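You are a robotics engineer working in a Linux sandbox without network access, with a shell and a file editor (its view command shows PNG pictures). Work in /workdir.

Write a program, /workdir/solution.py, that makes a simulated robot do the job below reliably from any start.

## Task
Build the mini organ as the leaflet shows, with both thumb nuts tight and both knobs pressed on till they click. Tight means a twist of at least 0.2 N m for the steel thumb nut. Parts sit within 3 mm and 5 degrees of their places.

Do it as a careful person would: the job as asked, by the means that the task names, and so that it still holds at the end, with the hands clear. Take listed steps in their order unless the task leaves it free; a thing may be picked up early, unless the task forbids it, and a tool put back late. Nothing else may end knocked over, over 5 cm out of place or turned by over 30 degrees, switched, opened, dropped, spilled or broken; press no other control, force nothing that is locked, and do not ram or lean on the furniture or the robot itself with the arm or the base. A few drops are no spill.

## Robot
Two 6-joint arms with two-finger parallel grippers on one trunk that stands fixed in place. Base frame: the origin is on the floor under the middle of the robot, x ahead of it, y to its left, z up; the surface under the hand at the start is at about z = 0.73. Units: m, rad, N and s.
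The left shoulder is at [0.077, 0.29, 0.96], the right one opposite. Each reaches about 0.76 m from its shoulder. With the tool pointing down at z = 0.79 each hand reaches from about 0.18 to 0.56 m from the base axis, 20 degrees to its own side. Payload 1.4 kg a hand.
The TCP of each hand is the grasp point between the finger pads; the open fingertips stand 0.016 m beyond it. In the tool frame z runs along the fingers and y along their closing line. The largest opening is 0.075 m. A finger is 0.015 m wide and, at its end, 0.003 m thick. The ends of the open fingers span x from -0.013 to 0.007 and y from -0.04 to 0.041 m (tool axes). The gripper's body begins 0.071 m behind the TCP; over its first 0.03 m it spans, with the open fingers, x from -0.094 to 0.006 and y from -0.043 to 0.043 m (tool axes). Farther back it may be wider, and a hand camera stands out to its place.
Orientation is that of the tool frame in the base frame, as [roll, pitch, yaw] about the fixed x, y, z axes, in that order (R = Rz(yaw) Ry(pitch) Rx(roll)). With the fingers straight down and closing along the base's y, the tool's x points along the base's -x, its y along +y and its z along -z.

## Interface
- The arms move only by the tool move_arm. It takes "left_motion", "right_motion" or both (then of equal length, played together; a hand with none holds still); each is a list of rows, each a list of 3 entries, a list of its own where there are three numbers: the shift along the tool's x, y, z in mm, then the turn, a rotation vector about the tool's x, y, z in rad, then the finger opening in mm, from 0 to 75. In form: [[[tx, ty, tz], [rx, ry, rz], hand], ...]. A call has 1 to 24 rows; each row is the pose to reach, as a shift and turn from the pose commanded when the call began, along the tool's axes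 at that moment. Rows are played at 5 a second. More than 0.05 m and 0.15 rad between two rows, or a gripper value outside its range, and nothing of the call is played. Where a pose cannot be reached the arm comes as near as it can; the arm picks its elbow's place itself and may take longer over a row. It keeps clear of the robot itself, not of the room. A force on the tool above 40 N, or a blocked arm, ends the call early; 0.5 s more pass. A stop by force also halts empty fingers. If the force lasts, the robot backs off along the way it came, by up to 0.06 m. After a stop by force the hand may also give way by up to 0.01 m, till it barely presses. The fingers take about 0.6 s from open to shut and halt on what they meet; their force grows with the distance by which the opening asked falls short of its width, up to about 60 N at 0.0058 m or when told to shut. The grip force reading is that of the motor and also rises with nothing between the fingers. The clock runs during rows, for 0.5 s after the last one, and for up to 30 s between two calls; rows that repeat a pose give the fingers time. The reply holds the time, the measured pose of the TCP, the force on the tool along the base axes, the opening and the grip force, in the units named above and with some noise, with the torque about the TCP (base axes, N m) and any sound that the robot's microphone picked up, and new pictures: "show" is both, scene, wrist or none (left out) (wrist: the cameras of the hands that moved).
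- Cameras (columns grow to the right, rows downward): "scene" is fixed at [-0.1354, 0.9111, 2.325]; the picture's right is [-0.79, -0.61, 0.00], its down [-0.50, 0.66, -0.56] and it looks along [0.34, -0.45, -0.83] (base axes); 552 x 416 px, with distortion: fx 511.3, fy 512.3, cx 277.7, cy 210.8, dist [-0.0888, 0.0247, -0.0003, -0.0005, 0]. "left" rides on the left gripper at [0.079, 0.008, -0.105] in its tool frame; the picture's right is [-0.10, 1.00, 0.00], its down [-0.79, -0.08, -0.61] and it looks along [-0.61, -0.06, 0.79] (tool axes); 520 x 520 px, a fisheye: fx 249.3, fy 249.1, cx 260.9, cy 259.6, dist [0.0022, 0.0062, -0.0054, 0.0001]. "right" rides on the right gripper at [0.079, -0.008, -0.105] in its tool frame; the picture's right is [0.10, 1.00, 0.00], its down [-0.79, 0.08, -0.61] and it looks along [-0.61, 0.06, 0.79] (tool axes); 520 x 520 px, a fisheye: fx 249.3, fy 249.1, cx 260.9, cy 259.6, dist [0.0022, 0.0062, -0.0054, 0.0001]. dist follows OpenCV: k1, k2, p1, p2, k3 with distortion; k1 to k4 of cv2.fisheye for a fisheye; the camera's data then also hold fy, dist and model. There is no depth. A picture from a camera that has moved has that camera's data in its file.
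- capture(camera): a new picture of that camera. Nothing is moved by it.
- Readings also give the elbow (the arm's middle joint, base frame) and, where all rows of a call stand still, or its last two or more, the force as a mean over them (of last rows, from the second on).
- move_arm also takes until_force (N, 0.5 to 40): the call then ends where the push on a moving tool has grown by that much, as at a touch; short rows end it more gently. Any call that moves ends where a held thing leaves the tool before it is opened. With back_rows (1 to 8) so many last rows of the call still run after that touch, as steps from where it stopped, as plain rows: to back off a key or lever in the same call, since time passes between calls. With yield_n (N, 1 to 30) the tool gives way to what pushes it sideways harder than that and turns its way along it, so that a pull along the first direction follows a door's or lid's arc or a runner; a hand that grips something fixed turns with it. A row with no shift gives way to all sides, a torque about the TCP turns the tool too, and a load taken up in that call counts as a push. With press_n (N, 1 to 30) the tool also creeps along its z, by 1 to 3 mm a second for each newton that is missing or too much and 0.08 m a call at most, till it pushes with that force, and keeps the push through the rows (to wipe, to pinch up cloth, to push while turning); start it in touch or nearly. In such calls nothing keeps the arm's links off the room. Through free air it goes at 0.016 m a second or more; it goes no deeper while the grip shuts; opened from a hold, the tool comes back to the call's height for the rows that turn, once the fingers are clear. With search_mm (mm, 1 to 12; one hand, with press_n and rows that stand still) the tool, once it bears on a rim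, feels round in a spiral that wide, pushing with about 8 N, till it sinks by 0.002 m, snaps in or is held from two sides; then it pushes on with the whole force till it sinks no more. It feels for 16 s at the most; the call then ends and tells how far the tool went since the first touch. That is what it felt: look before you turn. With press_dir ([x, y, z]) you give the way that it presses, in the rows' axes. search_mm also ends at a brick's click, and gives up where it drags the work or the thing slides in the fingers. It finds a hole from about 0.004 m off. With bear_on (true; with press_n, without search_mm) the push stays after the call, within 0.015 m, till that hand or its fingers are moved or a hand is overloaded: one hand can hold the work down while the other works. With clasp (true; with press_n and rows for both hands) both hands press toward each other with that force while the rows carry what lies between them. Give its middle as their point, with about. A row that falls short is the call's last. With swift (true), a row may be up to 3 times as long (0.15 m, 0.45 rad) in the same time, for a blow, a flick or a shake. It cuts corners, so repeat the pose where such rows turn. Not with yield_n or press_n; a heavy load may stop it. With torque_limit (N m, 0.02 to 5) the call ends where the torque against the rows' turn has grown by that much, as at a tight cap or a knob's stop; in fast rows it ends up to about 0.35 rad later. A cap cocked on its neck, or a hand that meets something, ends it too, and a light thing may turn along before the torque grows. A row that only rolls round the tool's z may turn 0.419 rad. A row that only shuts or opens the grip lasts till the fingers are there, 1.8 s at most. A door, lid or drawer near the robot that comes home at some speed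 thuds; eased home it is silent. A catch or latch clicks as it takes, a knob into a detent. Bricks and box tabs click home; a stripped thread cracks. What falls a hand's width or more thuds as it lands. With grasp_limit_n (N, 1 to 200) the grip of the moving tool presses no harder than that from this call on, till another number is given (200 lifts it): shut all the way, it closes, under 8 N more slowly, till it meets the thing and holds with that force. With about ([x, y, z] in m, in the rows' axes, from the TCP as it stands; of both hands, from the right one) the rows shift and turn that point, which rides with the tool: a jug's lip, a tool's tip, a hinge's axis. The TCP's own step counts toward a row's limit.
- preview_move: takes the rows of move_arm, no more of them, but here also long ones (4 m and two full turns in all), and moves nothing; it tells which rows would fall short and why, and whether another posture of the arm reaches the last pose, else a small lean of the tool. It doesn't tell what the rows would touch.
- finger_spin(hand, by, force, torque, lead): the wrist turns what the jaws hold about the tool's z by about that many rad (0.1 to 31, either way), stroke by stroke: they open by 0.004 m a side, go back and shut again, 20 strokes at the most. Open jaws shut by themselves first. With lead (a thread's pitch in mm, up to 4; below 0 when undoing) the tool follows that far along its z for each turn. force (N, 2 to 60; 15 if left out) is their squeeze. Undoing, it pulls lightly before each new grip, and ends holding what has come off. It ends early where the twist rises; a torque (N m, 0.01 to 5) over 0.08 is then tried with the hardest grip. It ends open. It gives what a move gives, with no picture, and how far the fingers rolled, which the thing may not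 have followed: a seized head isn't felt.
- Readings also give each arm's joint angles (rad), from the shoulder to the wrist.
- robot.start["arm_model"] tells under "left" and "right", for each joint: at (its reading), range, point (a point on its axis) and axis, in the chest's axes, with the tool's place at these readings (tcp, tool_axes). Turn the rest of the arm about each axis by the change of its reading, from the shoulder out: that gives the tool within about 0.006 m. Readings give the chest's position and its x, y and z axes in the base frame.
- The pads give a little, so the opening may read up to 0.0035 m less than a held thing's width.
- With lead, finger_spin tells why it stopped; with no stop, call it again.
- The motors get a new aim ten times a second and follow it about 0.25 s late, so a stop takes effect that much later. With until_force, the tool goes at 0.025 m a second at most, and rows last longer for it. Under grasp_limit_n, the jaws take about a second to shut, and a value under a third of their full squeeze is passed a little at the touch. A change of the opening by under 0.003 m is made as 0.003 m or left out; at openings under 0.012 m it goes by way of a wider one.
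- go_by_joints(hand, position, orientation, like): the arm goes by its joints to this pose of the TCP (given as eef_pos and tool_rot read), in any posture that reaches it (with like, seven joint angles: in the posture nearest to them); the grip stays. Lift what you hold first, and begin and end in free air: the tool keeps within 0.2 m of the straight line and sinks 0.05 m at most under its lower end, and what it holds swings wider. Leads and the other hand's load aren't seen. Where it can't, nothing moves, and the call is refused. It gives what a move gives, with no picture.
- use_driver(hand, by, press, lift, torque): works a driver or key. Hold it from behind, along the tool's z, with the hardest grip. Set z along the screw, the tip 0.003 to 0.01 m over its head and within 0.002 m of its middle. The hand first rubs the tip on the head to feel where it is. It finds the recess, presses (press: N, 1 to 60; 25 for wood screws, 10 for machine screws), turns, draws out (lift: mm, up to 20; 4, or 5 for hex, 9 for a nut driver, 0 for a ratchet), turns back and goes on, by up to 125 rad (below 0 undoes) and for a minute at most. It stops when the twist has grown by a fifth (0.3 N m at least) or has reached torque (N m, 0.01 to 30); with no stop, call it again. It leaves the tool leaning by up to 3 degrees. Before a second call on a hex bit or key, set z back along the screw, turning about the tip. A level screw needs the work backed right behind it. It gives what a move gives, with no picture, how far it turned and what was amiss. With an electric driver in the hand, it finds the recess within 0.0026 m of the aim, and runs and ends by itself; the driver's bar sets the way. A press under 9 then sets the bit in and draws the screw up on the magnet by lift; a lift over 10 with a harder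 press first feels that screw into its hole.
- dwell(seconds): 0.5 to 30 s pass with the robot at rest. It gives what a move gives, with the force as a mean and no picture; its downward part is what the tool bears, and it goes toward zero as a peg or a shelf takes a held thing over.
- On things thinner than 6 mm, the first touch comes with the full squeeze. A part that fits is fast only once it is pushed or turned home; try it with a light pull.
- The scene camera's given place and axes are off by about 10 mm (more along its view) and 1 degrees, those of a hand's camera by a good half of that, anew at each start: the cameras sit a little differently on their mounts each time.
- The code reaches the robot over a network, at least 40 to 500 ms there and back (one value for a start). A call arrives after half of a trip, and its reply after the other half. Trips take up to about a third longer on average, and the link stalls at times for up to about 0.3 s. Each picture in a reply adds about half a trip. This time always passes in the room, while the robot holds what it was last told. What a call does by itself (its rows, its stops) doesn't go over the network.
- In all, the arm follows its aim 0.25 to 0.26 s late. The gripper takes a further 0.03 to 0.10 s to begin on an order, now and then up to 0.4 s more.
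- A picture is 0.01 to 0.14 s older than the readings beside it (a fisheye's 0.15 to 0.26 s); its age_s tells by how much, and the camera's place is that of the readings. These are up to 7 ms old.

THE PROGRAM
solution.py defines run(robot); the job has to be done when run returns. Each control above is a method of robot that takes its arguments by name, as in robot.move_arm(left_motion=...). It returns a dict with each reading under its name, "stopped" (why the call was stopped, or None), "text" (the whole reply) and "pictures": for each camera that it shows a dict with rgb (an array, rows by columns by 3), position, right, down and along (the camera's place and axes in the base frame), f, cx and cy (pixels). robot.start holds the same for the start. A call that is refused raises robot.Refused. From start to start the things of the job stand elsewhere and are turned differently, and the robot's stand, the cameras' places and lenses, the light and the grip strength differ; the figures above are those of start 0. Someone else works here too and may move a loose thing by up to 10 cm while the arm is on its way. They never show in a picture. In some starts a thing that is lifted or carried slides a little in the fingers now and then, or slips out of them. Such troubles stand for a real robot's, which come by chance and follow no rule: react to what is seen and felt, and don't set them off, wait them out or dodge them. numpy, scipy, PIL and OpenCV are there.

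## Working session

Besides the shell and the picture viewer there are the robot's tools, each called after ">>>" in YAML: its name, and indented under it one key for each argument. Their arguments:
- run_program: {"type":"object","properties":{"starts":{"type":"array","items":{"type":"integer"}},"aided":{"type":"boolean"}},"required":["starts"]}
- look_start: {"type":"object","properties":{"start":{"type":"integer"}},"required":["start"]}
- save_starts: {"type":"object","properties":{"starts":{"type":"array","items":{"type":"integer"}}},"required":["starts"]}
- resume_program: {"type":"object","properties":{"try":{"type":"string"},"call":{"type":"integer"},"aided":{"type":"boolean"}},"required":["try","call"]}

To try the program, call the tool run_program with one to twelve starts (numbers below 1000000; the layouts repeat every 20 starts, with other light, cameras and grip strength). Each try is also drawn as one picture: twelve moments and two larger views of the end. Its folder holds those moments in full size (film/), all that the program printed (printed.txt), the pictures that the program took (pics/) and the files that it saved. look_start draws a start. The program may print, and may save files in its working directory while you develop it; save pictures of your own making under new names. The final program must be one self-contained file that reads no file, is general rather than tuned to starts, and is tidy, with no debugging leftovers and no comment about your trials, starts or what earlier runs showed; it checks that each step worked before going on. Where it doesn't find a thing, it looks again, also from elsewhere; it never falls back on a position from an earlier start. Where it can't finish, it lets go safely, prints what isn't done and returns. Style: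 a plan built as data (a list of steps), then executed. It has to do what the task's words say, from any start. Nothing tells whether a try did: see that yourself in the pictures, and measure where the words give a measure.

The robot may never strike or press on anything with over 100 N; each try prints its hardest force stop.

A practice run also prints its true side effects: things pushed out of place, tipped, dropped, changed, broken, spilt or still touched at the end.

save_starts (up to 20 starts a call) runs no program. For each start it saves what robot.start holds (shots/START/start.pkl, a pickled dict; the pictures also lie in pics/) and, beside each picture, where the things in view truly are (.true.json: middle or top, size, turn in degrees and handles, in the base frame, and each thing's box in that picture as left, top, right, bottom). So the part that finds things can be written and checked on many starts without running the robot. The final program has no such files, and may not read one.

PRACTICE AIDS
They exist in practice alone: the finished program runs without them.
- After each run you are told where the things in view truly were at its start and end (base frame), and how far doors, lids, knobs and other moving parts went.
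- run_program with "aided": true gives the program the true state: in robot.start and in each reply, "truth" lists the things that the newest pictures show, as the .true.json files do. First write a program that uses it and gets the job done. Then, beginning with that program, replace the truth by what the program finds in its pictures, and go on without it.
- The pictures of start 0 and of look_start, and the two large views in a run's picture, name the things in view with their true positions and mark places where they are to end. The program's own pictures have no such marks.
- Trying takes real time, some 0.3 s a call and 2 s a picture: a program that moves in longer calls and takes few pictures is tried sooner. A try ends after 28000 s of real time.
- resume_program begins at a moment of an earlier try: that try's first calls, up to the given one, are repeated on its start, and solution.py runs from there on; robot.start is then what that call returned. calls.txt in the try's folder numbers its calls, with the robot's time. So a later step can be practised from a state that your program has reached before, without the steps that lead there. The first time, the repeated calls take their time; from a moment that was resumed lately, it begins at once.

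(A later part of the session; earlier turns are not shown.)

```bash
cd /workdir; cat src/50_scene* 
```

```text
# ---------------------------------------------------------------- the scene

class Mat:
    """The outline of the mat, gathered from all pictures."""

    CELL, BORDER = 4., 37.

    def __init__(self):
        self.cells = np.dstack(np.meshgrid(np.arange(0, 900, self.CELL), np.arange(-800, 800, self.CELL), MAT_TOP))
        self.votes = np.zeros(self.cells.shape[:2])
        self.frame, self.half = shift(z=MAT_TOP), np.full(2, 1000.)

    def add(self, view, camera):
        points = apply(inverse(camera), self.cells)
        pixels = view.project(points)
        vote = view.read(view.chances['mat'], pixels) - view.read(view.chances['table'] + 0.2 * view.chances['pale'], pixels)
        steepness = (camera[2, 3] - MAT_TOP) / np.linalg.norm(points, axis=2)
        self.votes += (vote - 0.1) * view.holds(pixels) * (steepness - 0.45).clip(0) / (points ** 2).sum(2)
        solid = cv2.morphologyEx((self.votes > 0).astype(np.uint8), cv2.MORPH_OPEN, np.ones((3, 3), np.uint8))
        count, labels, stats, _ = cv2.connectedComponentsWithStats(solid)
        large = 1 + np.flatnonzero(stats[1:, cv2.CC_STAT_AREA] > 400)
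        if len(large):
            middle, size, angle = cv2.minAreaRect(self.cells[np.isin(labels, large), :2].astype(np.float32))
            self.frame, self.half = flat(*middle, MAT_TOP, angle * DEG), np.array(size) / 2

    def inside(self, points):
        """How far the points lie inside the outline."""
        return (self.half - abs(apply(inverse(self.frame), points)[..., :2])).min(-1)

    def nearest(self, place):
        """The point of the mat that is nearest to a place."""
        local = apply(inverse(self.frame), (*place[:2], MAT_TOP))[:2]
        return apply(self.frame, (*local.clip(-self.half, self.half), 0))

    def floor(self, points):
        return MAT_TOP - MAT_THICKNESS * (self.inside(points) < -2)

    def outward(self, point):
        """The direction from the point to the nearest edge."""
        local = apply(inverse(self.frame), point)[:2]
        axis = np.argmin(self.half - abs(local))
        return self.frame[:3, axis] * np.sign(local[axis])

    def supports(self, shape, frame):
        """Whether a thing can lie so: against the mat's edge, or level on the table, which goes on behind the mat."""
        middle = apply(frame, shape.middle)
        if abs(frame[2, :3]).max() < np.cos(4 * DEG):
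            return self.inside(apply(frame, shape.corners)).max() > -6
        return self.inside(middle) > -self.BORDER or self.outward(middle)[0] > 0.7

    def tour(self):
        """Places to look at, first along the edges at the sides, then along the others, then between them."""
        places = apply(self.frame, list(itertools.product(*(np.linspace(-h, h, 1 + round(h / 85)) for h in self.half - 25), [0])))
        return sorted(places, key=lambda place: (-round(abs(place[1] - self.frame[1, 3]) / (1.7 * self.half.max())),
                                                 self.inside(place) > 50, place[1] < 0))


class Scene:
    """The things that have been found, kept up to date from the pictures."""

    FLAT = spread((4, 4, 0.3), (0.3, 0.3, 4))

    def __init__(self, belief):
        self.belief, self.mat, self.things = belief, Mat(), []
        self.last_loss, self.surveyed = None, False

    @property
    def case(self):
        return next((thing for thing in self.things if thing.kind == 'case'), None)

    def loose(self, part=None):
        return [thing for thing in self.things if not thing.parent and thing.kind != 'case' and part in (None, thing.part)]

    def surplus(self, part):
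        return sum(thing.part == part for thing in self.things) - PARTS[part]

    def missing(self):
        """The patches of the parts of which fewer have been found than the job has."""
        return [patch for patch in PATCHES[1:] if sum(map(self.surplus, patch.kinds)) < 0]

    def forget(self, thing):
        self.last_loss = thing.pose[:3, 3] if thing.sure else self.last_loss
        self.things.remove(thing)
        self.belief.dismiss(thing)

    def restings(self, kind, frame):
        """The ways in which a thing may lie near a level frame: (pose, its deviations)."""
        shape, place = SHAPES[kind], frame[:3, 3]
        along = np.eye(3)[0 if PART_OF[kind] in KEYS else 1]
        inside = 99 if kind == 'case' else self.mat.inside(place)
        edge = np.cross(UP, self.mat.outward(place))
        turns = 1 if kind in ('case', 'strip', 'board', *ROUND, *UPTURNED.values()) else 10 if PART_OF[kind] in ROUND else 2
        tips = np.array([] if inside > 8 else [0] * int(inside > -Mat.BORDER - 8) if kind in TOPPLED else [0, 5, 25, 45])
        level = self.FLAT * ((2.5, 2.5, 1, 1, 1, 1) if kind == 'case' else (1, 1, 1, 1, 1, 3) if turns > 2 else 1)

        def lowered(axes, floor):
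            middle = axes @ shape.middle
            return pose((place[0] - middle[0], place[1] - middle[1], floor - (shape.corners @ axes[2]).min()), axes)

        for yaw in np.arange(turns) * 2 * np.pi / turns:
            axes = frame[:3, :3] @ rot(yaw * UP)
            if inside > -6:
                yield lowered(axes, MAT_TOP), level
            for angle in tips * DEG:
                tipped = lowered(rot(edge * angle) @ axes, MAT_TOP - MAT_THICKNESS)
                points = apply(tipped, np.vstack([shape.points, shape.corners]))
                overlap = self.mat.inside(points[points[:, 2] < MAT_TOP]).max()
                if angle == 0 and overlap < 6 and self.mat.supports(shape, shift(*-10 * self.mat.outward(place)) @ tipped):
                    yield tipped, level
                elif angle > 0 and abs(overlap) < 4 + 3 / angle and kind in ROUND:
                    yield tipped, spread(3, (10, 10, 1))
                elif angle > 0 and abs(overlap) < 4 + 3 / angle and abs(tipped[2, :3] @ along) < 0.2:
                    yield tipped, spread(3, 3 + 6 * along)


Sighting = namedtuple('Sighting', 'score kind resting deviations match')


class Look:
    """All that is learnt from one picture."""

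    NOISE = np.diag(spread(0.2, 0.1) ** 2)
    # How far a held thing may creep in the fingers from one picture to the next.
    CREEP = {**dict.fromkeys(PARTS, spread((0.35, 0.35, 0.5), 0.5)), **dict.fromkeys(ROUND, spread((0.15, 0.15, 0.6), 0.3)),
             'black key': spread((0.05, 0.05, 0.3), 0.05)}

    def __init__(self, scene, hand, picture):
        self.scene, self.belief, self.hand = scene, scene.belief, hand
        self.view = View(picture, hand.balance, hand.camera)
        self.fingers = finger_shape(round(hand.gap), hand.side)
        self.matches, self.found = {}, set()

    def covers(self, but):
        back = inverse(self.hand.camera)
        return [(self.fingers, inverse(self.hand.mount))] + [
            (thing.shape, back @ thing.pose) for thing in self.scene.things if thing is not but]

    def noise(self, thing):
        """The covariance of a match's own error. Small round things, and dark ones in the dark fingers, are hard to place."""
        if thing.part not in ROUND and (thing.kind, thing.parent) != ('black key', self.hand):
            return self.NOISE
        along, across, tilt = (8, 0, 4) if thing.part in ROUND else (8, 0.7, 2)
        top = shift(z=12)
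        sight = np.r_[along * unit((inverse(thing.pose @ top) @ self.hand.camera)[:3, 3]), 0, 0, 0]
        return self.NOISE + carrier(top) @ (np.outer(sight, sight) + np.diag(spread(across, tilt) ** 2)) @ carrier(top).T

    def match(self, shape, frame, sway, noise, covers):
        link = carrier(inverse(frame)) @ (sway - self.hand.camera_sway())
        doubt = link @ self.belief.doubt @ link.T + noise
        if shape is SHAPES['case']:
            doubt = 2 * doubt + np.diag(doubt.diagonal())
        return Match(self.view, shape, inverse(self.hand.camera) @ frame, doubt, covers).fit(), link

    def follow_fingers(self):
        match, link = self.match(self.fingers, self.hand.pose, self.hand.sway(), np.diag(spread(0.5, 0.5) ** 2), [])
        if match.edges > 0.45 and match.paint > 0.75 and match.clear > 0.6:
            self.belief.learn(link, match, np.diag(spread(0.7, 0.7) ** 2))
            self.hand.finger_views += 1

    @staticmethod
    def believable(kind, match, expected=False):
        """Whether a match is good enough. For a thing that is expected there, good edges make up for doubtful paint."""
        least = {'black key': (0.35, 0.55), 'board': (0.42, 0.35), 'case': (0.45, 0.45),
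                 'nut': (0.55, 0.35), 'nut upside down': (0.55, 0.35), 'nut on its side': (0.4, 0.5)}
        edges, paint = least.get(kind, (0.5, 0.5))
        paint -= expected * np.clip(match.edges - 0.5, 0, paint / 2)
        return match.visible and match.edges > edges and match.paint > paint and match.surprise < 5

    def follow(self, thing, slips=(spread((5, 5, 0.3), (0.3, 0.3, 4)),), bearer=None):
        """Looks for a thing where it is expected, then as if it or its bearer had slipped. None if it is out of sight."""
        covers, noise = self.covers(thing), self.noise(thing)
        least = 0.15 if self.scene.case in (thing, thing.parent) else 0.3
        for slip in (np.zeros(6), *slips):
            match, link = self.match(thing.shape, thing.pose, thing.sway(), noise + np.diag(slip ** 2), covers)
            if not slip.any() and (not match.visible or match.shown < least):
                return None
            self.matches.setdefault(thing, match)
            if self.believable(thing.kind, match, not slip.any()) and (match.shown > 1.5 * least or not slip.any()):
                self.belief.loosen(bearer or thing, 3 * slip)
                self.belief.learn(link, match, noise)
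                self.matches[thing] = match
                self.found.add(thing)
                thing.seen_from.append(self.hand.camera[:3, 3])
                return True
        return False

    def follow_all(self, target):
        """Follows the case or its cover, the target and what is held or lies near, and forgets what is plainly gone."""
        eye, case = self.hand.camera[:3, 3], self.scene.case
        if case:
            covers = [thing for thing in self.scene.things if thing.parent is case and thing.kind == 'cover' and thing is not target]
            self.follow(covers[0] if covers else case, bearer=case)
        for thing in self.scene.things:
            if thing.parent is self.hand and thing.kind in PARTS:
                self.belief.loosen(thing, self.CREEP[thing.kind])
                self.follow(thing, (spread((1.5, 1.5, 3), 3), spread(5, 8)))
        for thing in sorted(self.scene.loose(), key=lambda thing: length(thing.pose[:3, 3] - eye)):
            sight = eye - thing.pose[:3, 3]
            if thing in self.scene.things and (thing is target or length(sight) < 420 and unit(sight)[2] > 0.5):
                found = self.follow(thing)
                if found:
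                    self.check_ends(thing)
                    self.reconsider(thing)
                elif found is False and self.is_gone(thing):
                    self.scene.forget(thing)
        if target and target.parent is case:
            self.follow(target, (spread(3, 3),))

    def is_gone(self, thing):
        """Whether a thing that has not been found should have been, and no stranger of its paint is in front of it."""
        match = self.matches[thing]
        return match.shown > 0.8 and match.detail > 0.6 * thing.best_view and match.clear > 0.3

    def sighting(self, kind, resting, deviations, covers):
        """How well a thing that lies so explains the picture, or None if it is not convincing."""
        match = self.match(SHAPES[kind], resting, 0, np.diag(deviations ** 2), covers)[0]
        if not self.believable(kind, match) or match.clear < 0.6:
            return None
        on_mat = kind == 'case' or self.scene.mat.inside(resting[:3, 3]) > 0
        if not on_mat and PART_OF[kind] in KEYS and match.ends < 0.35 or kind in ('nut', *UPTURNED.values()) and match.holes < 0.3:
            return None
        if not on_mat and (match.ground() < 0.3 or not self.scene.mat.supports(SHAPES[kind], self.hand.camera @ match.pose)):
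            return None
        score = match.score - 0.07 * lean(resting) - 0.04 * (kind in UPTURNED.values())
        if kind in TOPPLED and not on_mat:
            score += 0.12 * self.scene.mat.outward(resting[:3, 3]) @ (resting @ TOPPLED[kind].frame)[:3, 2]
        return Sighting(score, kind, resting, deviations, match) if score > (1.28 if on_mat and kind == 'black key' else 1.45) else None

    def identify(self, parts, frames, but=None):
        """The best of all parts and ways to lie at the frames, if any. Toppled ones are tried where there is cause."""
        covers, found = self.covers(but), []
        lacking = sum(thing.sure and thing.part in parts for thing in self.scene.things) < sum(PARTS[part] for part in parts)
        standing = [*parts, *(UPTURNED[part] for part in parts if part in ROUND and self.scene.surveyed)]
        for kinds in (standing, [kind for kind in TOPPLED if TOPPLED[kind].turned in parts]):
            found += filter(None, (self.sighting(kind, resting, deviations, covers)
                                   for kind in kinds for frame in frames for resting, deviations in self.scene.restings(kind, frame)
                                   if unit(self.hand.camera[:3, 3] - resting[:3, 3]) @ resting[:3, 2] > 0.4))
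            if any(sighting.score > 1.7 for sighting in found) or not (self.scene.surveyed and (but or found or lacking)):
                break
        return max(found, key=lambda sighting: sighting.score, default=None)

    def unexplained(self):
        """A mask of the pixels that show neither the robot nor a thing already found."""
        mask = self.view.open.copy()
        for shape, frame in self.covers(None):
            points = apply(frame, shape.points)
            pixels = self.view.project(points).round().astype(np.int32)
            for number in np.unique(shape.owner[points[:, 2] > 0]):
                outline = cv2.convexHull(pixels[(shape.owner == number) & (points[:, 2] > 0)])
                cv2.fillConvexPoly(mask, outline, 0)
        return cv2.erode(mask, np.ones((3, 3), np.uint8))

    def patches(self, patch):
        """Level frames at which a patch of a paint lies, the likeliest first."""
        free = self.unexplained()
        _, paint, heights, xs, ys, margin, ground = patch
        cell, size = 2., 400
        corner = self.hand.camera[:2, 3] + 80 * self.hand.camera[:2, 2] - cell * size / 2
        cells = np.dstack(np.meshgrid(*(corner[:, None] + cell * np.arange(size)), MAT_TOP)).astype(np.float32)
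        tables = [cv2.resize(self.view.project(apply(inverse(self.hand.camera), cells[2::5, 2::5] + height * UP)), (size, size))
                  for height in heights]
        seen = np.min([self.view.read(free, pixels) for pixels in tables], axis=0)
        seen *= unit(self.hand.camera[:3, 3] - cells)[..., 2] > 0.55
        painted = np.min([self.view.read(self.view.chances[paint], pixels) for pixels in tables], axis=0) * seen
        half = np.array([np.ptp(xs), np.ptp(ys)]) / 2
        stride = int(np.clip(half.min() / 8, 1, 4))
        spots = np.argwhere(cv2.blur(painted, (int(half.min()) * 2 - 3,) * 2)[::stride, ::stride] > 0.25) * stride
        spots = spots[self.scene.mat.inside(cells[tuple(spots.T)]) > -110].reshape(-1, 2)
        if not len(spots):
            return
        filled = np.array(list(itertools.product(*(np.linspace(-h, h, int(np.clip(h / 5, 3, 14))) for h in half))))
        rim = np.array([p for p in itertools.product(*(np.linspace(-h, h, int(np.clip(h / 8, 3, 10))) for h in half + margin))
                        if (abs(np.array(p)) > half + margin - 0.1).sum() == 1])
        yaws = np.arange(0, np.pi, max(5 * DEG, 8 / half.max()))
        ends = abs(rim[:, half.argmax()]) > half.max()

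        def mean_at(image, points, yaw):
            steps = np.round(points @ rot(yaw * UP)[:2, :2].T / cell).astype(int) @ (1, size)
            return image.take(steps[:, None] + spots @ (size, 1), mode='clip').mean(0)

        guessed = painted + 0.3 * (1 - seen)
        scores = np.array([mean_at(guessed, filled, yaw) - 0.8 * mean_at(painted, rim[~ends], yaw)
                           - 0.2 * mean_at(painted, rim[ends], yaw) for yaw in yaws])
        yaws, scores, places = yaws[scores.argmax(0)], scores.max(0), cells[tuple(spots.T)]
        for _ in range(25):
            best = scores.argmax()
            if scores[best] < (0.3 if paint == 'green' else 0.45):
                return
            frame = flat(*places[best], yaws[best])
            around = self.view.project(apply(inverse(self.hand.camera) @ frame, np.c_[rim, np.full(len(rim), heights[-1])]))[None]
            open_to_view = self.view.read(free, around)
            needed = ground * open_to_view.sum() * (0.5 if -Mat.BORDER < self.scene.mat.inside(places[best]) < 0 else 1)
            if (self.view.read(self.view.chances['ground'], around) * open_to_view).sum() >= needed:
                yield frame
            scores[(abs(apply(inverse(frame), places)[:, :2]) < half + margin + 3).all(1)] = 0

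    def gaps_in_border(self):
        """The middles and lengths of the stretches where something unknown hides the table next to the mat."""
        mat, free = self.scene.mat, self.unexplained()
        for side in range(4):
            edge = mat.frame @ turn(z=side * np.pi / 2) @ shift(y=mat.half[1 - side % 2])
            along = np.arange(-mat.half[side % 2] - 8, mat.half[side % 2] + 9, 2.)
            points = apply(edge, np.outer(along, (1, 0, 0)) + (0, 5, -2))
            pixels = self.view.project(apply(inverse(self.hand.camera), points))[None]
            seen = (self.view.read(free, pixels)[0] > 0.5) & (unit(self.hand.camera[:3, 3] - points)[:, 2] > 0.6)
            hidden = seen & (self.view.read(self.view.chances['grey'], pixels)[0] > 0.4)
            for first, last in np.flatnonzero(np.diff(np.r_[0, hidden, 0])).reshape(-1, 2):
                yield edge @ shift(along[first:last].mean()), 2. * (last - first)

    def discover(self, patches):
        """Adds the things that the picture shows and that are not yet known."""
        for patch in patches:
            for frame in self.patches(patch):
                self.consider(patch.kinds, [frame])
        for frame, extent in list(self.gaps_in_border()):
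            for patch in patches:
                if patch.paint in ('pale', 'black') and abs(extent - np.ptp(patch.xs) - 12) < 0.3 * np.ptp(patch.xs) + 11:
                    self.consider(patch.kinds, [frame @ shift(y=out) for out in (3, 12, 21)])

    def discover_case(self):
        for frame in itertools.islice(self.patches(PATCHES[0]), 1):
            frames = [frame @ turn(z=yaw * DEG) @ shift(-np.mean(PATCHES[0].xs)) for yaw in range(0, 360, 15)]
            self.consider(('case',), frames)

    def consider(self, kinds, frames):
        sighting = self.identify(kinds, frames)
        if sighting and sighting.match.shown > (0.5 if kinds == ('case',) else 0.7) and self.has_room(sighting):
            self.adopt(sighting)

    def has_room(self, sighting):
        points = apply(self.hand.camera @ sighting.match.pose, SHAPES[sighting.kind].points)
        return all((thing.shape.bounds.distance(apply(inverse(thing.pose), points)) < 0.5).mean() < 0.2 for thing in self.scene.things)

    def adopt(self, sighting, seen_from=()):
        free = np.where(sighting.deviations > spread(1, 1), spread(100, 30), sighting.deviations)
        thing = Thing(self.belief, sighting.kind, sighting.resting, free)
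        self.belief.learn(carrier(inverse(thing.pose)) @ (thing.sway() - self.hand.camera_sway()), sighting.match, self.NOISE)
        for other in self.scene.loose():
            if thing.shape.bounds.distance(apply(inverse(thing.pose) @ other.pose, [other.shape.middle])) < 0:
                self.scene.forget(other)
        self.scene.things.append(thing)
        self.matches[thing] = sighting.match
        thing.best_view, thing.seen_from = sighting.match.detail, [*seen_from, self.hand.camera[:3, 3]]

    def check_ends(self, thing):
        """Moves a long thing along its length, if it fits clearly better there."""
        slide = np.zeros(3) if thing.part in ROUND else self.matches[thing].slide()
        sighting = slide.any() and self.sighting(thing.kind, thing.pose @ shift(*slide), Scene.FLAT / 2, self.covers(thing))
        if sighting and sighting.match.score > self.matches[thing].score + 0.12:
            thing.correct(np.r_[slide, 0, 0, 0])
            self.belief.loosen(thing, Scene.FLAT)
            self.follow(thing)

    def reconsider(self, thing):
        """Decides anew what a thing is and which way round it lies, if this is the best view of it so far."""
        match = self.matches[thing]
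        if match.detail > 1.15 * thing.best_view and match.shown > 0.85:
            thing.best_view = match.detail
            level = flat(*apply(thing.pose, thing.shape.middle)[:2], MAT_TOP, heading(thing.pose))
            sighting = self.identify(look_alikes(thing.part), [level], thing)
            if sighting and (sighting.kind != thing.kind or length(offset(thing.pose, sighting.resting)[3:]) > 1):
                self.scene.forget(thing)
                self.found.discard(thing)
                self.adopt(sighting, thing.seen_from)
```

```bash
cd /workdir; cat src/60_motion* src/70_grasps*
```

```text
# ---------------------------------------------------------------- moving an arm

WIDE_OPEN = 75.
PADS = (0, 0, FINGER_TIP - 5)
TRAVEL_HEIGHT = MAT_TOP + 122


class Stuck(Exception):
    """Something that was tried has not worked."""


def aloft(tools, most=1000.):
    """The tool poses lifted to where a hand and its load pass over the work, or by so much on the way there.

    Near the robot's chest the way leads outward and higher, and fingers that point back at it are turned down.
    """
    high = np.array(tools).reshape(-1, 4, 4)
    x, z = high[:, 0, 3], high[:, 2, 3]
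    outward = (CHEST_FRONT + 100 - x).clip(0)
    rise = (TRAVEL_HEIGHT + 0.3 * (CHEST_FRONT + 200 - x - outward).clip(0) - z).clip(1)
    share = (most / rise).clip(0, 1)
    angles = share * (np.arcsin(-high[:, 0, 2]) - 10 * DEG).clip(0)
    high[:, :3, :3] = Rotation.from_rotvec(np.outer(angles, (0, -1, 0))).as_matrix() @ high[:, :3, :3]
    x += share * outward
    z += share * rise
    return high.reshape(np.shape(tools))


class Arm(Hand):
    """A hand that can be moved. Goals are true poses of the tool; commands are what the robot is told.

    Each joint rests short of its command by a droop that changes slowly, by its friction and by what it pushes.
    """

    FRICTION = np.array([2.6, 5.9, 3., 2.5, 2., 2.8]) / 1000
    STIFFNESS = np.array([80, 80, 80, 10, 10, 10]) * 1000.
    MOST_ROWS = 22
    # The outline of the open gripper, from levels of z, half the width and the values of x.
    LEVELS = [(16, 40, (7, -6)), (2, 42, (7, -17)), (-13, 45, (7, -28)), (-27, 51, (7, -41)), (-41, 56, (7, -54)),
              (-57, 62, (7, -66)), (-70, 45, (-95,)), (-105, 45, (7, -95)), (-150, 40, (7, -95))]
    OUTLINE = np.array([(x, side * y, z, 1) for z, y, xs in LEVELS for x in xs for side in (1, -1)])

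    def __init__(self, robot, belief, name):
        super().__init__(belief, robot.start, name)
        self.robot, self.reply, self.sounds = robot, robot.start, ''
        self.command, self.opening = self.reading, WIDE_OPEN
        self.droop, self.trail = np.zeros(6), np.zeros(6)
        self.usable = (self.chain.limits + (0.02, -0.02)).T

    def strain(self, tools):
        """How awkward each of a stack of tool poses is; endless where it cannot be taken."""
        tools = np.reshape(tools, (-1, 4, 4))
        base, flange = (inverse(nudged(np.eye(4), self.errors[part])) for part in (self.BASE, self.FLANGE))
        joints = self.chain.solve(base @ tools @ flange) - self.joint_errors(self.chain.home)
        spare = np.minimum(joints - self.chain.limits[:, 0], self.chain.limits[:, 1] - joints).min(1) - 0.04
        bent = joints[:, 2] - 0.61
        x, y, z, _ = (tools @ np.c_[self.mount[:, 3], self.OUTLINE.T]).transpose(1, 0, 2)
        radii = np.r_[26, np.zeros(len(self.OUTLINE))]
        over_or_under = np.maximum(z - CHEST_TOP, CHEST_BOTTOM - z).clip(0)
        off_chest = np.maximum(np.hypot((x - CHEST_FRONT).clip(0), over_or_under), abs(y) - CHEST_SIDE - 20) - radii - 9
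        off_shoulder = np.hypot(x - self.chain.points[0, 0], y - self.chain.points[0, 1]) - radii - 74
        own_side = tools[:, 1, 3] * self.side + (tools[:, 0, 3] - 180).clip(50, 220)
        margins = np.array([spare / 0.15, bent / 0.4, off_chest.min(1) / 15, off_shoulder.min(1) / 20, own_side / 100])
        return np.where((margins > 0).all(0), 3 * ((1 - margins).clip(0) ** 2).sum(0), np.inf)

    def joints_for(self, tool):
        """The joint readings at which the tool truly has a pose."""
        reading = tool @ inverse(self.pose) @ self.reading
        for _ in range(4):
            reading = reading @ inverse(self.corrected(reading, self.chain.solve(reading)[0])) @ tool
        return self.chain.solve(reading)[0]

    def trailing(self, trail, change):
        """How far friction keeps the joints behind their command, once that has changed by so much."""
        full = self.FRICTION * np.sign(change)
        return full + (trail - full) * np.exp(-abs(change) / (1.5 * self.FRICTION))

    def yielding(self, joints, push, at=PADS):
        """How far the joints give while a point of the tool pushes with a force."""
        tool, points, axes = self.chain.forward(joints)
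        return np.cross(axes, apply(tool, at) - points) @ push / self.STIFFNESS

    def take_reply(self, reply):
        """Takes in the readings, and tells whether the call ran to its end."""
        self.reply = reply
        self.sounds += str(reply.get('heard', ''))
        self.take_readings(reply)
        if reply['stopped'] or 'as far as' in reply['text']:
            self.command, self.trail, self.reply = self.reading, np.zeros(6), dict(reply, pictures={})
            return False
        return True

    def play(self, commands, touching=False, **options):
        """Sends one call of rows. Unless the hand may touch something, the droop is learnt from it."""
        steps = [offset(self.command, command) for command in commands]
        told = self.chain.solve([self.command] + commands)
        rows = [[step[:3].tolist(), step[3:].tolist(), float(self.opening)] for step in steps]
        reply = self.robot.move_arm(**{self.name + '_motion': rows}, **options)
        self.command = pose(commands[-1][:3, 3], rot(rotvec(commands[-1])))
        if not self.take_reply(reply):
            return False
        for change in np.diff(told, axis=0):
            self.trail = self.trailing(self.trail, change)
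        if not touching:
            surplus = told[-1] - self.chain.solve(self.reading)[0] - self.trail - self.droop
            self.droop = (self.droop + min(0.4 + length(told[-1] - told[0]), 0.8) * surplus).clip(-0.04, 0.04)
        return True

    def legs(self, start, end, pace):
        """Eased rows from one command to another, in pieces that fit into a call. The wrist keeps off the shoulder."""
        first, last = self.chain.solve([start, end])
        wrist = apply(inverse(self.chain.tool), self.chain.centre)
        spokes = [(apply(frame, wrist) - self.chain.points[0])[:2] for frame in (start, end)]
        errors = [offset(self.chain.forward(joints)[0], frame) for joints, frame in ((first, start), (last, end))]

        def between(share):
            frame = nudged(self.chain.forward(first + share * (last - first))[0], errors[0] + share * (errors[1] - errors[0]))
            straight = start + share * (end - start)
            spoke = spokes[0] + share * (spokes[1] - spokes[0])
            least = min(length(spokes[0]) + share * (length(spokes[1]) - length(spokes[0])), 240)
            return shift(*apply(straight - frame, wrist)[:2] + unit(spoke) * max(least - length(spoke), 0), (straight - frame)[2, 3]) @ frame

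        marks = [between(share) for share in np.linspace(0, 1, 17)]
        needed = 16 * np.pi / 2 * max(max(length(step[:3]) / pace, length(step[3:]) / 0.14) for step in map(offset, marks, marks[1:]))
        count = max(needed, min(1 + 3 * np.sqrt(needed), 10))
        pieces = int(np.ceil(count / self.MOST_ROWS))
        eased = (1 - np.cos(np.linspace(0, np.pi, int(np.ceil(count / pieces)) + 1)[1:])) / 2
        return [[between((piece + share) / pieces) for share in eased] for piece in range(pieces)]

    def go(self, *tools, push=(0, 0, 0), pace=40., touching=False, **options):
        """Goes through the poses, coming to rest at each, and tells whether nothing stopped it."""
        touching = touching or any(push)
        start, trail, rows = self.command, self.trail, []
        for tool in tools:
            wanted, told = self.joints_for(tool), self.chain.solve(start)[0]
            aim, joints = wanted + self.droop + self.yielding(wanted, push), told
            for _ in range(8):
                joints = aim + self.trailing(trail, joints - told)
            end = self.chain.forward(joints.clip(*self.usable))[0]
            for leg in self.legs(start, end, pace):
                if len(rows + leg) > self.MOST_ROWS:
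                    if not self.play(rows, touching):
                        return False
                    rows = []
                rows += leg
            start, trail = end, self.trailing(trail, joints - told)
        return self.play(rows + rows[-1:], touching, **options)

    def travel(self, tool, **options):
        """Goes to a pose by way of the free air over the table."""
        far = length((tool - self.pose)[:2, 3]) > 25 or length(offset(self.pose, tool)[3:]) > 0.2
        above = [aloft(end) for end in (self.pose, tool) if far and end[2, 3] < aloft(end)[2, 3] - 12]
        return self.go(*above, tool, **options)

    def rise(self, **options):
        return self.go(aloft(shift(z=10) @ self.pose), **options)

    def miss(self, tool):
        """Where the fingertips are, from where a pose of the tool would have them."""
        return apply(self.pose - tool, (0, 0, FINGER_TIP))

    def set_fingers(self, opening, **options):
        self.opening = min(opening, WIDE_OPEN)
        return self.play([self.command], touching=True, **options)

    def sweep(self, tools, push=(0, 0, 0), at=PADS, **options):
        """Lets the fingers come to their opening, then goes through poses close to each other without a rest."""
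        commands, told, trail = [self.command], self.chain.solve(self.command)[0], self.trail
        for wanted in map(self.joints_for, tools):
            aim = wanted + self.droop + self.yielding(wanted, push, at)
            trail = self.trailing(trail, aim + trail - told)
            told = aim + trail
            commands.append(self.chain.forward(told.clip(*self.usable))[0])
        return self.play(commands + commands[-1:], touching=True, swift=True, **options)

    @property
    def twist(self):
        """The torque with which the hand turns something clockwise, in N m."""
        return self.reply[self.name + '_wrist_torque'][2]

    def picture(self):
        """The picture that came with the last move, or else a new one."""
        if self.name not in self.reply['pictures']:
            self.play([self.command], touching=True)
            return self.robot.capture(camera=self.name)['pictures'][self.name]
        return self.reply['pictures'][self.name]

    def viewpoint(self, place, yaw):
        """A pose from which the camera looks down on a place, as nearly along the yaw as is easy."""
        options = list(itertools.product(range(-80, 241, 40), range(-10, 41, 10), range(-90, 91, 30)))
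        tools = aloft([flat(*place[:2], MAT_TOP + 139 + max(pitch, 0), yaw + aside * DEG) @ shift(-back) @ pointing(0, pitch * DEG)
                       for back, pitch, aside in options])
        cameras = tools @ self.mount
        eyes = cameras[:, :3, 3]
        ahead = (unit((*place[:2], MAT_TOP) - eyes) * cameras[:, :3, 2]).sum(1)
        costs = self.strain(tools) + abs(np.array(options)) @ (1 / 100, 1 / 60, 1 / 60) + 10 * (0.8 - ahead).clip(0)
        costs += (CHEST_FRONT + 20 - eyes[:, 0]).clip(0) / 8
        return tools[costs.argmin()] if np.isfinite(costs.min()) else None

    def park(self):
        rest = shift(270, self.side * 400, MAT_TOP + 200) @ pointing(self.side * 0.3, 0.15)
        if length((rest - self.pose)[:3, 3]) > 30:
            self.travel(rest)


# ---------------------------------------------------------------- choosing grasps and places

# A grasp has the tool's pose in the thing's frame, the width that it spans, its cost, how the thing
# has to lean when it is put down, and the kind that it is after that.
Grasp = namedtuple('Grasp', 'tool width cost rest outcome')
Move = namedtuple('Move', 'cost thing arm grasp taken place seat')
HOVER = 70.


def holds(kind):
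    """Where an upright thing may be taken: the fingertips' place, the width there, the tool's yaw, and a cost."""
    if kind in WHITE_KEYS:
        left, right = TAIL_CUTS[kind]
        middle, width = (right - left) / 2, 22.3 - left - right
        return ([((x, middle, z), width, 0, cost) for x, z, cost in ((-12, 4, 0), (-2, 4, 0.1), (-8, 9.5, 0.15), (22, 5, 0.4), (52, 4, 0.9))]
                + [((-48, 0, 5), 22.3, 0, 0.9)])
    return {
        'black key': [((x, 0, z), 10.3, 0, cost) for x, z, cost in ((0, 17.5, 0), (-25, 17.5, 0.5), (33, 6, 0.9))],
        'strip': [((0, y, 0.8), 13.8, 90, abs(y) / 80) for y in (0, 25, -25, 50, -50)],
        'board': [((0, 0, 7), 23.8, 0, 0), ((0, 0, 6), 13.6, 90, 0.1)],
        'cover': [((0, y, z), 58.5, 90, abs(y) / 70 + z / 30) for y in (0, 23.5, -23.5, 50, -50, 80, -80) for z in (2.5, 5.2)],
        'nut': [((0, 0, 4.5), 24, yaw, 0) for yaw in range(0, 180, 30)],
        'knob': [((0, 0, 4.5), 21.5, yaw, 0) for yaw in range(0, 180, 30)],
        'case': [((-89, y, 14), 6, 90, 0) for y in (0, 20, -20, 40, -40, 60, -60)]
        + [((x, y, 22), 23.2, 0, 0.3) for x in (-78, -45, -10) for y in (106.1, -106.1)],
    }[kind]


def upright_grasps(kind):
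    for (tips, width, yaw, cost), flip, pitch in itertools.product(holds(kind), (0, 180), (-37, -30, -20, -10, 0, 5, 10, 20, 30, 38, 45)):
        tool = shift(*tips) @ shift(z=5 * abs(np.sin(pitch * DEG))) @ pointing((yaw + flip) * DEG, pitch * DEG) @ shift(z=-FINGER_TIP)
        if all(gripper_shape(round(width + 2)).distance(apply(inverse(tool @ shift(x)), SHAPES[kind].points)).min() > 0 for x in (-2, 2)):
            yield Grasp(tool, width, cost + (abs(pitch) / 12 if kind in ROUND else abs(pitch - 4) / 70), np.eye(4), kind)


# How a toppled part is taken, in its upright frame: the point between the pads, how far the tips go beyond it,
# the way that they close, the width, and the leans from which the part falls on by itself.
TOPPLED_HOLDS = {
    **dict.fromkeys(WHITE_KEYS, [((x, 0, 8), 3, (0, 0, 1), 16, (32,)) for x in (-42, -5)]),
    'black key': [((-13, 0, 21.4), 0.5, (0.987, 0, 0.16), 67, (3, 10))],
    'nut': [((0, 0, 8.5), 5, (1, 0, 0), 24, (15, 30)), ((0, 0, 7), 5, (0, 0, 1), 14, ())],
    'knob': [((0, 0, 8), 5, (1, 0, 0), 21.5, (15, 30)), ((0, 0, 7.9), 5, (0, 0, 1), 15.8, ())],
    'nut upside down': [((0, 0, 7), 1, (1, 0, 0), 24, (6, 13))],
    'knob upside down': [((0, 0, 7.8), 2, (1, 0, 0), 21.5, (10, 20))],
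}


def toppled_grasps(kind):
    """The grasps that turn a toppled part towards upright, and those that only move it to where that is easier."""
    part, frame, turned = TOPPLED[kind]
    upturned = turned != part
    fall = frame @ inverse(TOPPLED[turned].frame) if upturned else frame
    for (point, depth, closing, width, leans), yaw, pitch in itertools.product(
            TOPPLED_HOLDS[kind if upturned else part], range(0, 360, 30 if upturned else 180), (-37, -28, -15, 0, 15, 30, 44)):
        across = frame[:3, :3] @ closing
        tool = shift(*apply(frame, point)) @ pointing(np.arctan2(-across[0], across[1]) + yaw * DEG, pitch * DEG) @ shift(z=depth - FINGER_TIP)
        yield Grasp(tool, width, 5 + abs(pitch) / 50, np.eye(4), kind)
        for angle in leans:
            rest = turn(*unit(rotvec(fall)) * angle * DEG) @ inverse(turn(z=yaw % 180 * DEG) @ fall)
            rest = shift(z=-apply(rest, SHAPES[kind].corners)[:, 2].min()) @ rest
< truncated lines 266-279 >
...) @ turn(*np.cross(grasp.tool[:3, 1], UP) * roll * DEG) @ inverse(tips) @ grasp.tool


def rolled(tool):
    """Whether one finger stands higher than the other, so that it may miss a flat thing or hold it cocked."""
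    return abs(tool[2, 1]) > 0.1


class Planner:
    """Finds the arm and the grasp that take a thing to its seat, or to a spot from which that can be done."""

    SLANTS = [(yaw, roll) for yaw in (0, 18, -18, 36, -36, 54, -54) for roll in (0, 8, -8, 17, -17)]
    DETOUR = 2.

    def __init__(self, scene, arms):
        self.scene, self.arms = scene, arms

    def room(self, tool, gap, bodies):
        """How far the gripper stays from some bodies, each a kind and a pose; up to 12 mm."""
        gripper, least = gripper_shape(round(gap)), 12.
        for kind, frame in bodies:
            shape, between = OBSTACLES[kind], inverse(frame) @ tool
            if length(between[:3, 3] - shape.middle) < shape.radius + 170:
                points = apply(between, gripper.points)
                points = points[shape.bounds.distance(points) < 12]
                if len(points):
                    least = min(least, shape.distance(points).min(), gripper.distance(apply(inverse(between), shape.points)).min())
        corners = apply(tool, gripper.corners)
        return least if (corners[:, 2] > self.scene.mat.floor(corners)).all() else -1.

    def others(self, thing):
        return [(other.kind, other.pose) for other in self.scene.things if other is not thing]

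    def opening(self, thing, frame, tool, width):
        """The opening that leaves the fingers most room around a thing at a pose, and that room."""
        bodies, best = self.others(thing) + [(thing.kind, frame)], (width + 6, -9.)
        for gap in sorted({min(WIDE_OPEN, width + extra) for extra in (26, 18, 12, 7)}, reverse=True):
            if best[1] < (gap - width) / 2:
                best = max(best, (gap, self.room(frame @ tool, gap, bodies)), key=lambda option: option[1])
        return best

    def drop(self, thing, seat, grasp, heights):
        """The first of some heights over its seat at which the fingers have room to let the thing go; else endless."""
        return next((height for height in heights
                     if self.room(self.scene.case.pose @ shift(z=height) @ seat @ grasp.tool, grasp.width + 4, self.others(thing)) > 0), np.inf)

    @staticmethod
    def strain(arm, tools):
        return np.maximum(arm.strain(tools), 0.5 * arm.strain(aloft(tools))).reshape(tools.shape[:-2])

    def pickups(self, thing, slants, choice=None):
        """All ways to take the thing up, as moves that lead nowhere yet."""
        options = [(grasp, askew(grasp, *slant), length(slant) / 12) for grasp in choice or grasps(thing.kind) for slant in slants]
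        tools = thing.pose @ np.array([option[1] for option in options])
        strains = np.array([self.strain(arm, tools) for arm in self.arms]) + [option[2] for option in options]
        for failed in thing.failed_grasps:
            strains += 1 + 3 / (1 + (((tools - thing.pose @ failed) * (2, 2, 2, 1 / 15)) ** 2).sum((1, 2)))
        strains[:, tools[:, 2, 2] > -0.55] = np.inf
        strains[:, [rolled(taken) and apply(taken, (0, 0, FINGER_TIP))[2] + abs(taken[2, 1]) * grasp.width / 2 > thing.shape.high[2] - 4.5
                    for grasp, taken, _ in options]] = np.inf
        moves = []
        for number in np.argsort(strains.min(0) + [option[0].cost for option in options])[:70]:
            grasp, taken, _ = options[number]
            room = self.opening(thing, thing.pose, taken, grasp.width)[1] if np.isfinite(strains[:, number]).any() else 0
            if room > 1:
                straightened = taken @ inverse(grasp.tool)
                hit = self.in_the_way(thing, thing.pose @ straightened) if abs(heading(straightened)) > 0.1 else []
                cost = grasp.cost + max(0, 4 / room - 0.8) + 1.5 * len(hit) + 3 * (self.scene.case in hit)
                moves += [Move(cost + strain, thing, arm, grasp, taken, None, None)
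                          for arm, strain in zip(self.arms, strains[:, number]) if np.isfinite(strain)]
        return moves

    def seatings(self, thing, seat):
        """All ways to set the thing on its seat, as moves that start nowhere yet."""
        part, moves = thing.part, []
        turns = 12 if part in ROUND else 2 if part in ('strip', 'board') else 1
        seats = np.array([seat @ turn(z=2 * np.pi * number / turns) for number in range(turns)])
        tools = (self.scene.case.pose @ seats)[:, None] @ np.array([grasp.tool for grasp in grasps(part)])
        drops = (0, 3, 6.8) if part in WHITE_KEYS else (0, 2)
        for arm in self.arms:
            for grasp, strains in zip(grasps(part), self.strain(arm, tools).T):
                for number in np.argsort(strains)[:min(4, np.isfinite(strains).sum())]:
                    cost = 1.5 * strains[number] + 2 * grasp.cost + self.drop(thing, seats[number], grasp, drops) / 10
                    if np.isfinite(cost):
                        moves.append(Move(cost, thing, arm, grasp, None, None, seats[number]))
                        break
        return moves

    def spots(self, thing, outcome, reserved):
        """The free places on the mat for what a thing will be, and a cost for how tight each is."""
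        mat, shape = self.scene.mat, SHAPES[outcome]
        free = ((mat.inside(mat.cells) > -4) & (mat.cells[..., 0] > CHEST_FRONT + 35)).astype(np.uint8)
        for corners in [apply(frame, SHAPES[kind].corners) for kind, frame in self.others(thing)] + reserved:
            cv2.fillConvexPoly(free, cv2.convexHull(np.round((corners - mat.cells[0, 0])[:, :2] / mat.CELL).astype(np.int32)), 0)
        clear = cv2.distanceTransform(free, cv2.DIST_L2, 3) * mat.CELL
        outline = np.array(list(itertools.product(*(np.linspace(low, high, int(2 + (high - low) / 18))
                                                    for low, high in zip(shape.low[:2], shape.high[:2])), [0])))
        stride = 6 if thing.part in ROUND else 3
        cells = np.argwhere(clear[::stride, ::stride] > 14) * stride
        frames, costs = [], []
        for yaw in np.arange(0, 360, 30 if thing.part in ROUND else 15) * DEG + heading(mat.frame):
            steps = np.round(apply(turn(z=yaw), outline)[:, :2] / mat.CELL).astype(int) @ (1, clear.shape[1])
            gaps = clear.take(steps[:, None] + cells @ (clear.shape[1], 1), mode='clip').min(0)
            kept = (gaps > 13) & ((gaps < 26) | (cells % 6 == 0).all(1))
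            frames += [flat(*mat.cells[row, column], yaw) for row, column in cells[kept]]
            costs += list(((36 if outcome == thing.kind else 70) - gaps[kept]).clip(0) / 12)
        return np.reshape(frames, (-1, 4, 4)), np.array(costs)

    def cheapest_at(self, moves, frames):
        """For each frame, the least cost of one of the moves with the thing put there, and that move's number."""
        tools = [move.grasp.rest @ move.grasp.tool for move in moves]
        rows = 2 if moves[0].grasp.outcome in ROUND else slice(3)
        unlike = {(moves[n].arm, *tools[n][rows, :3].round(2).flat, round(tools[n][1, 3] / 120)): n
                  for n in np.argsort([-move.cost for move in moves])}
        best = list(unlike.values())
        costs = np.array([moves[n].cost + self.strain(moves[n].arm, frames @ tools[n]) for n in best])
        return costs.min(0), np.array(best)[costs.argmin(0)]

    def reach_cost(self, frames):
        """How hard it is to work straight down on the studs and shafts, with the case at each of the frames."""
        total = 0
        for x, y, toll in ((STUD_X, STUD_Y, 1), (SHAFT_X, SHAFT_Y, 0.12)):
            for side in (1, -1):
                total += np.min([arm.strain(frames @ shift(x, side * y, 85) @ pointing(-0.3 * arm.side, pitch * DEG)) + pitch * toll
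                                 for arm in self.arms for pitch in (0, 5, 10, 20)], axis=0).clip(0, 20)
        return total

    @staticmethod
    def swept(thing, frame):
        """The corners of the area that a thing crosses as it slides to a frame, with a margin."""
        corners = thing.shape.bounds.corners + 15 * np.sign(thing.shape.bounds.corners)
        return np.vstack([apply(thing.pose, corners), apply(frame, corners)])

    def in_the_way(self, thing, frame):
        hull = ConvexHull(self.swept(thing, frame)[:, :2]).equations
        return [other for other in self.scene.things if other is not thing and not other.parent
                and (apply(other.pose, other.shape.points)[:, :2] @ hull[:, :2].T + hull[:, 2]).max(1).min() < 0]

    def handy_place(self):
        """Where the case is best worked on, weighing the reach against the trouble of getting it there."""
        case = self.scene.case
        steps = np.array(list(itertools.product(range(-140, 1, 10), range(-130, 131, 10))))
        frames = np.array([shift(*step) @ case.pose for step in steps])
        costs = self.reach_cost(frames) + np.linalg.norm(steps, axis=1) / 100 + steps.any(1)
        costs[[self.scene.mat.inside(apply(frame, case.shape.bounds.corners)).min() < -7 or frame[0, 3] < 335 for frame in frames]] += 99
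        return min((cost + sum(0.7 + (other.kind in WHITE_KEYS) for other in self.in_the_way(case, frame)), n, frame)
                   for n, (cost, frame) in enumerate(zip(costs, frames)) if cost < costs.min() + 4)[2]

    def plan_pull(self, frame):
        """The best move that draws the case to a frame, held where the pull does not turn it; or None."""
        case = self.scene.case
        way = unit((inverse(case.pose) @ frame)[:3, 3])
        ahead = [grasp._replace(cost=grasp.cost + abs(np.cross(way, tips)[2]) / 20)
                 for grasp in grasps('case') for tips in [apply(grasp.tool, (0, 0, FINGER_TIP))] if way @ tips > 70]
        moves = [move._replace(cost=move.cost + self.strain(move.arm, frame @ move.grasp.tool), place=frame)
                 for move in self.pickups(case, self.SLANTS[:1], ahead)]
        return min((move for move in moves if np.isfinite(move.cost)), key=lambda move: move.cost, default=None)

    def plan_rake(self, thing):
        """The best move that draws a far thing nearer with both fingertips behind it, or None."""
        middle, moves = apply(thing.pose, thing.shape.middle), []
        across = wrapped(2 * heading(thing.pose) + np.pi * (thing.part in KEYS)) / 2
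        behind = flat(*middle[:2], self.scene.mat.floor(middle) + 6, across)
        behind = behind @ shift(apply(inverse(behind) @ thing.pose, thing.shape.corners)[:, 0].max() + 20)
        for step in itertools.product(range(-200, -20, 25), (0, 25, -25, 50, -50)):
            place = shift(*step) @ thing.pose
            others = self.in_the_way(thing, place)
            if self.scene.case not in others and self.scene.mat.inside(apply(place, thing.shape.corners)).min() > 0:
                for arm, pitch in itertools.product(self.arms, (10, 20, 30, 38)):
                    tool = behind @ pointing(0, pitch * DEG) @ shift(z=-FINGER_TIP)
                    cost = arm.strain([tool, shift(*step) @ tool]).sum() + len(others) + abs(step[1] / step[0]) * 4 + pitch / 50
                    cost += abs(length((place[:3, 3] - arm.chain.points[0])[:2]) - 400) / 15
                    if np.isfinite(cost) and self.room(tool, WIDE_OPEN, self.others(None)) > 1:
                        moves.append(Move(cost, thing, arm, None, inverse(thing.pose) @ tool, place, None))
        return min(moves, key=lambda move: move.cost, default=None)

    def plan_put(self, pickups, seatings, reserved):
        """The best of the pickups with a free spot to end at, from which the thing can be taken on; or None."""
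        thing, outcome = pickups[0].thing, pickups[0].grasp.outcome
        frames, costs = self.spots(thing, outcome, list(reserved))
        if not len(frames):
            return None
        first, numbers = self.cheapest_at(pickups, frames)
        if not seatings or outcome in TOPPLED:
            seatings = [Move(grasp.cost, thing, arm, grasp._replace(rest=np.eye(4)), None, None, None)
                        for arm in self.arms for grasp in grasps(outcome) if outcome in PARTS or grasp.outcome != outcome]
        relays = [Move(grasp.cost + 2 * self.DETOUR, thing, arm, grasp._replace(rest=np.eye(4)), None, None, None)
                  for arm in {move.arm for move in seatings} - {move.arm for move in pickups} for grasp in grasps(outcome)]
        costs += first + self.cheapest_at(seatings + relays, frames)[0].clip(0, 14) + self.DETOUR
        costs += sum(np.linalg.norm((frames - end.pose)[:, :2, 3], axis=1) for end in (thing, self.scene.case)) / 1500
        for number in np.argsort(costs)[:min(300, np.isfinite(costs).sum())]:
            move = pickups[numbers[number]]._replace(cost=costs[number], place=frames[number])
            if self.room(shift(z=3) @ move.place @ move.grasp.rest @ move.grasp.tool, move.grasp.width + 7, self.others(thing)) > 3:
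                return move
        return None

    def plan(self, thing, seat, reserved=(), beat=np.inf):
        """The best next move for a thing, or None. Without a seat it is only put out of the reserved areas."""
        pickups = self.pickups(thing, self.SLANTS[:1])
        if min((move.cost for move in pickups), default=9) > 2.5:
            pickups += self.pickups(thing, self.SLANTS[1:])
        seatings = [] if seat is None else self.seatings(thing, seat)
        moves = [pickup._replace(cost=pickup.cost + seating.cost, seat=seating.seat) for pickup in pickups for seating in seatings
                 if pickup.arm is seating.arm and pickup.grasp is seating.grasp and not rolled(pickup.taken)]
        for outcome in sorted({move.grasp.outcome for move in pickups if seatings or seat is None}):
            some = [move for move in pickups if move.grasp.outcome == outcome]
            least = min(move.cost for move in some) + min((move.cost for move in seatings), default=0)
            if least + self.DETOUR < min([move.cost for move in moves] + [beat]):
                moves += filter(None, [self.plan_put(some, seatings, reserved)])
        return min((move for move in moves if move.cost < beat), key=lambda move: move.cost, default=None)

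    def plan_strokes(self, tool_at):
        """The arm that can best turn a nut, and the yaws at which its clockwise strokes begin and end."""
        yaws, options = np.arange(2 * np.pi, -2 * np.pi, -0.1), []
        for arm in self.arms:
            strains = self.strain(arm, np.array([tool_at(yaw) for yaw in yaws]))
            for count in range(14, 38):
                worst = np.lib.stride_tricks.sliding_window_view(strains, count).max(1)
                options.append((worst.min() + 100 / count, arm, yaws[worst.argmin()], yaws[worst.argmin() + count - 1]))
        cost, *best = min(options, key=lambda option: option[0])
        return best if np.isfinite(cost) else None
```

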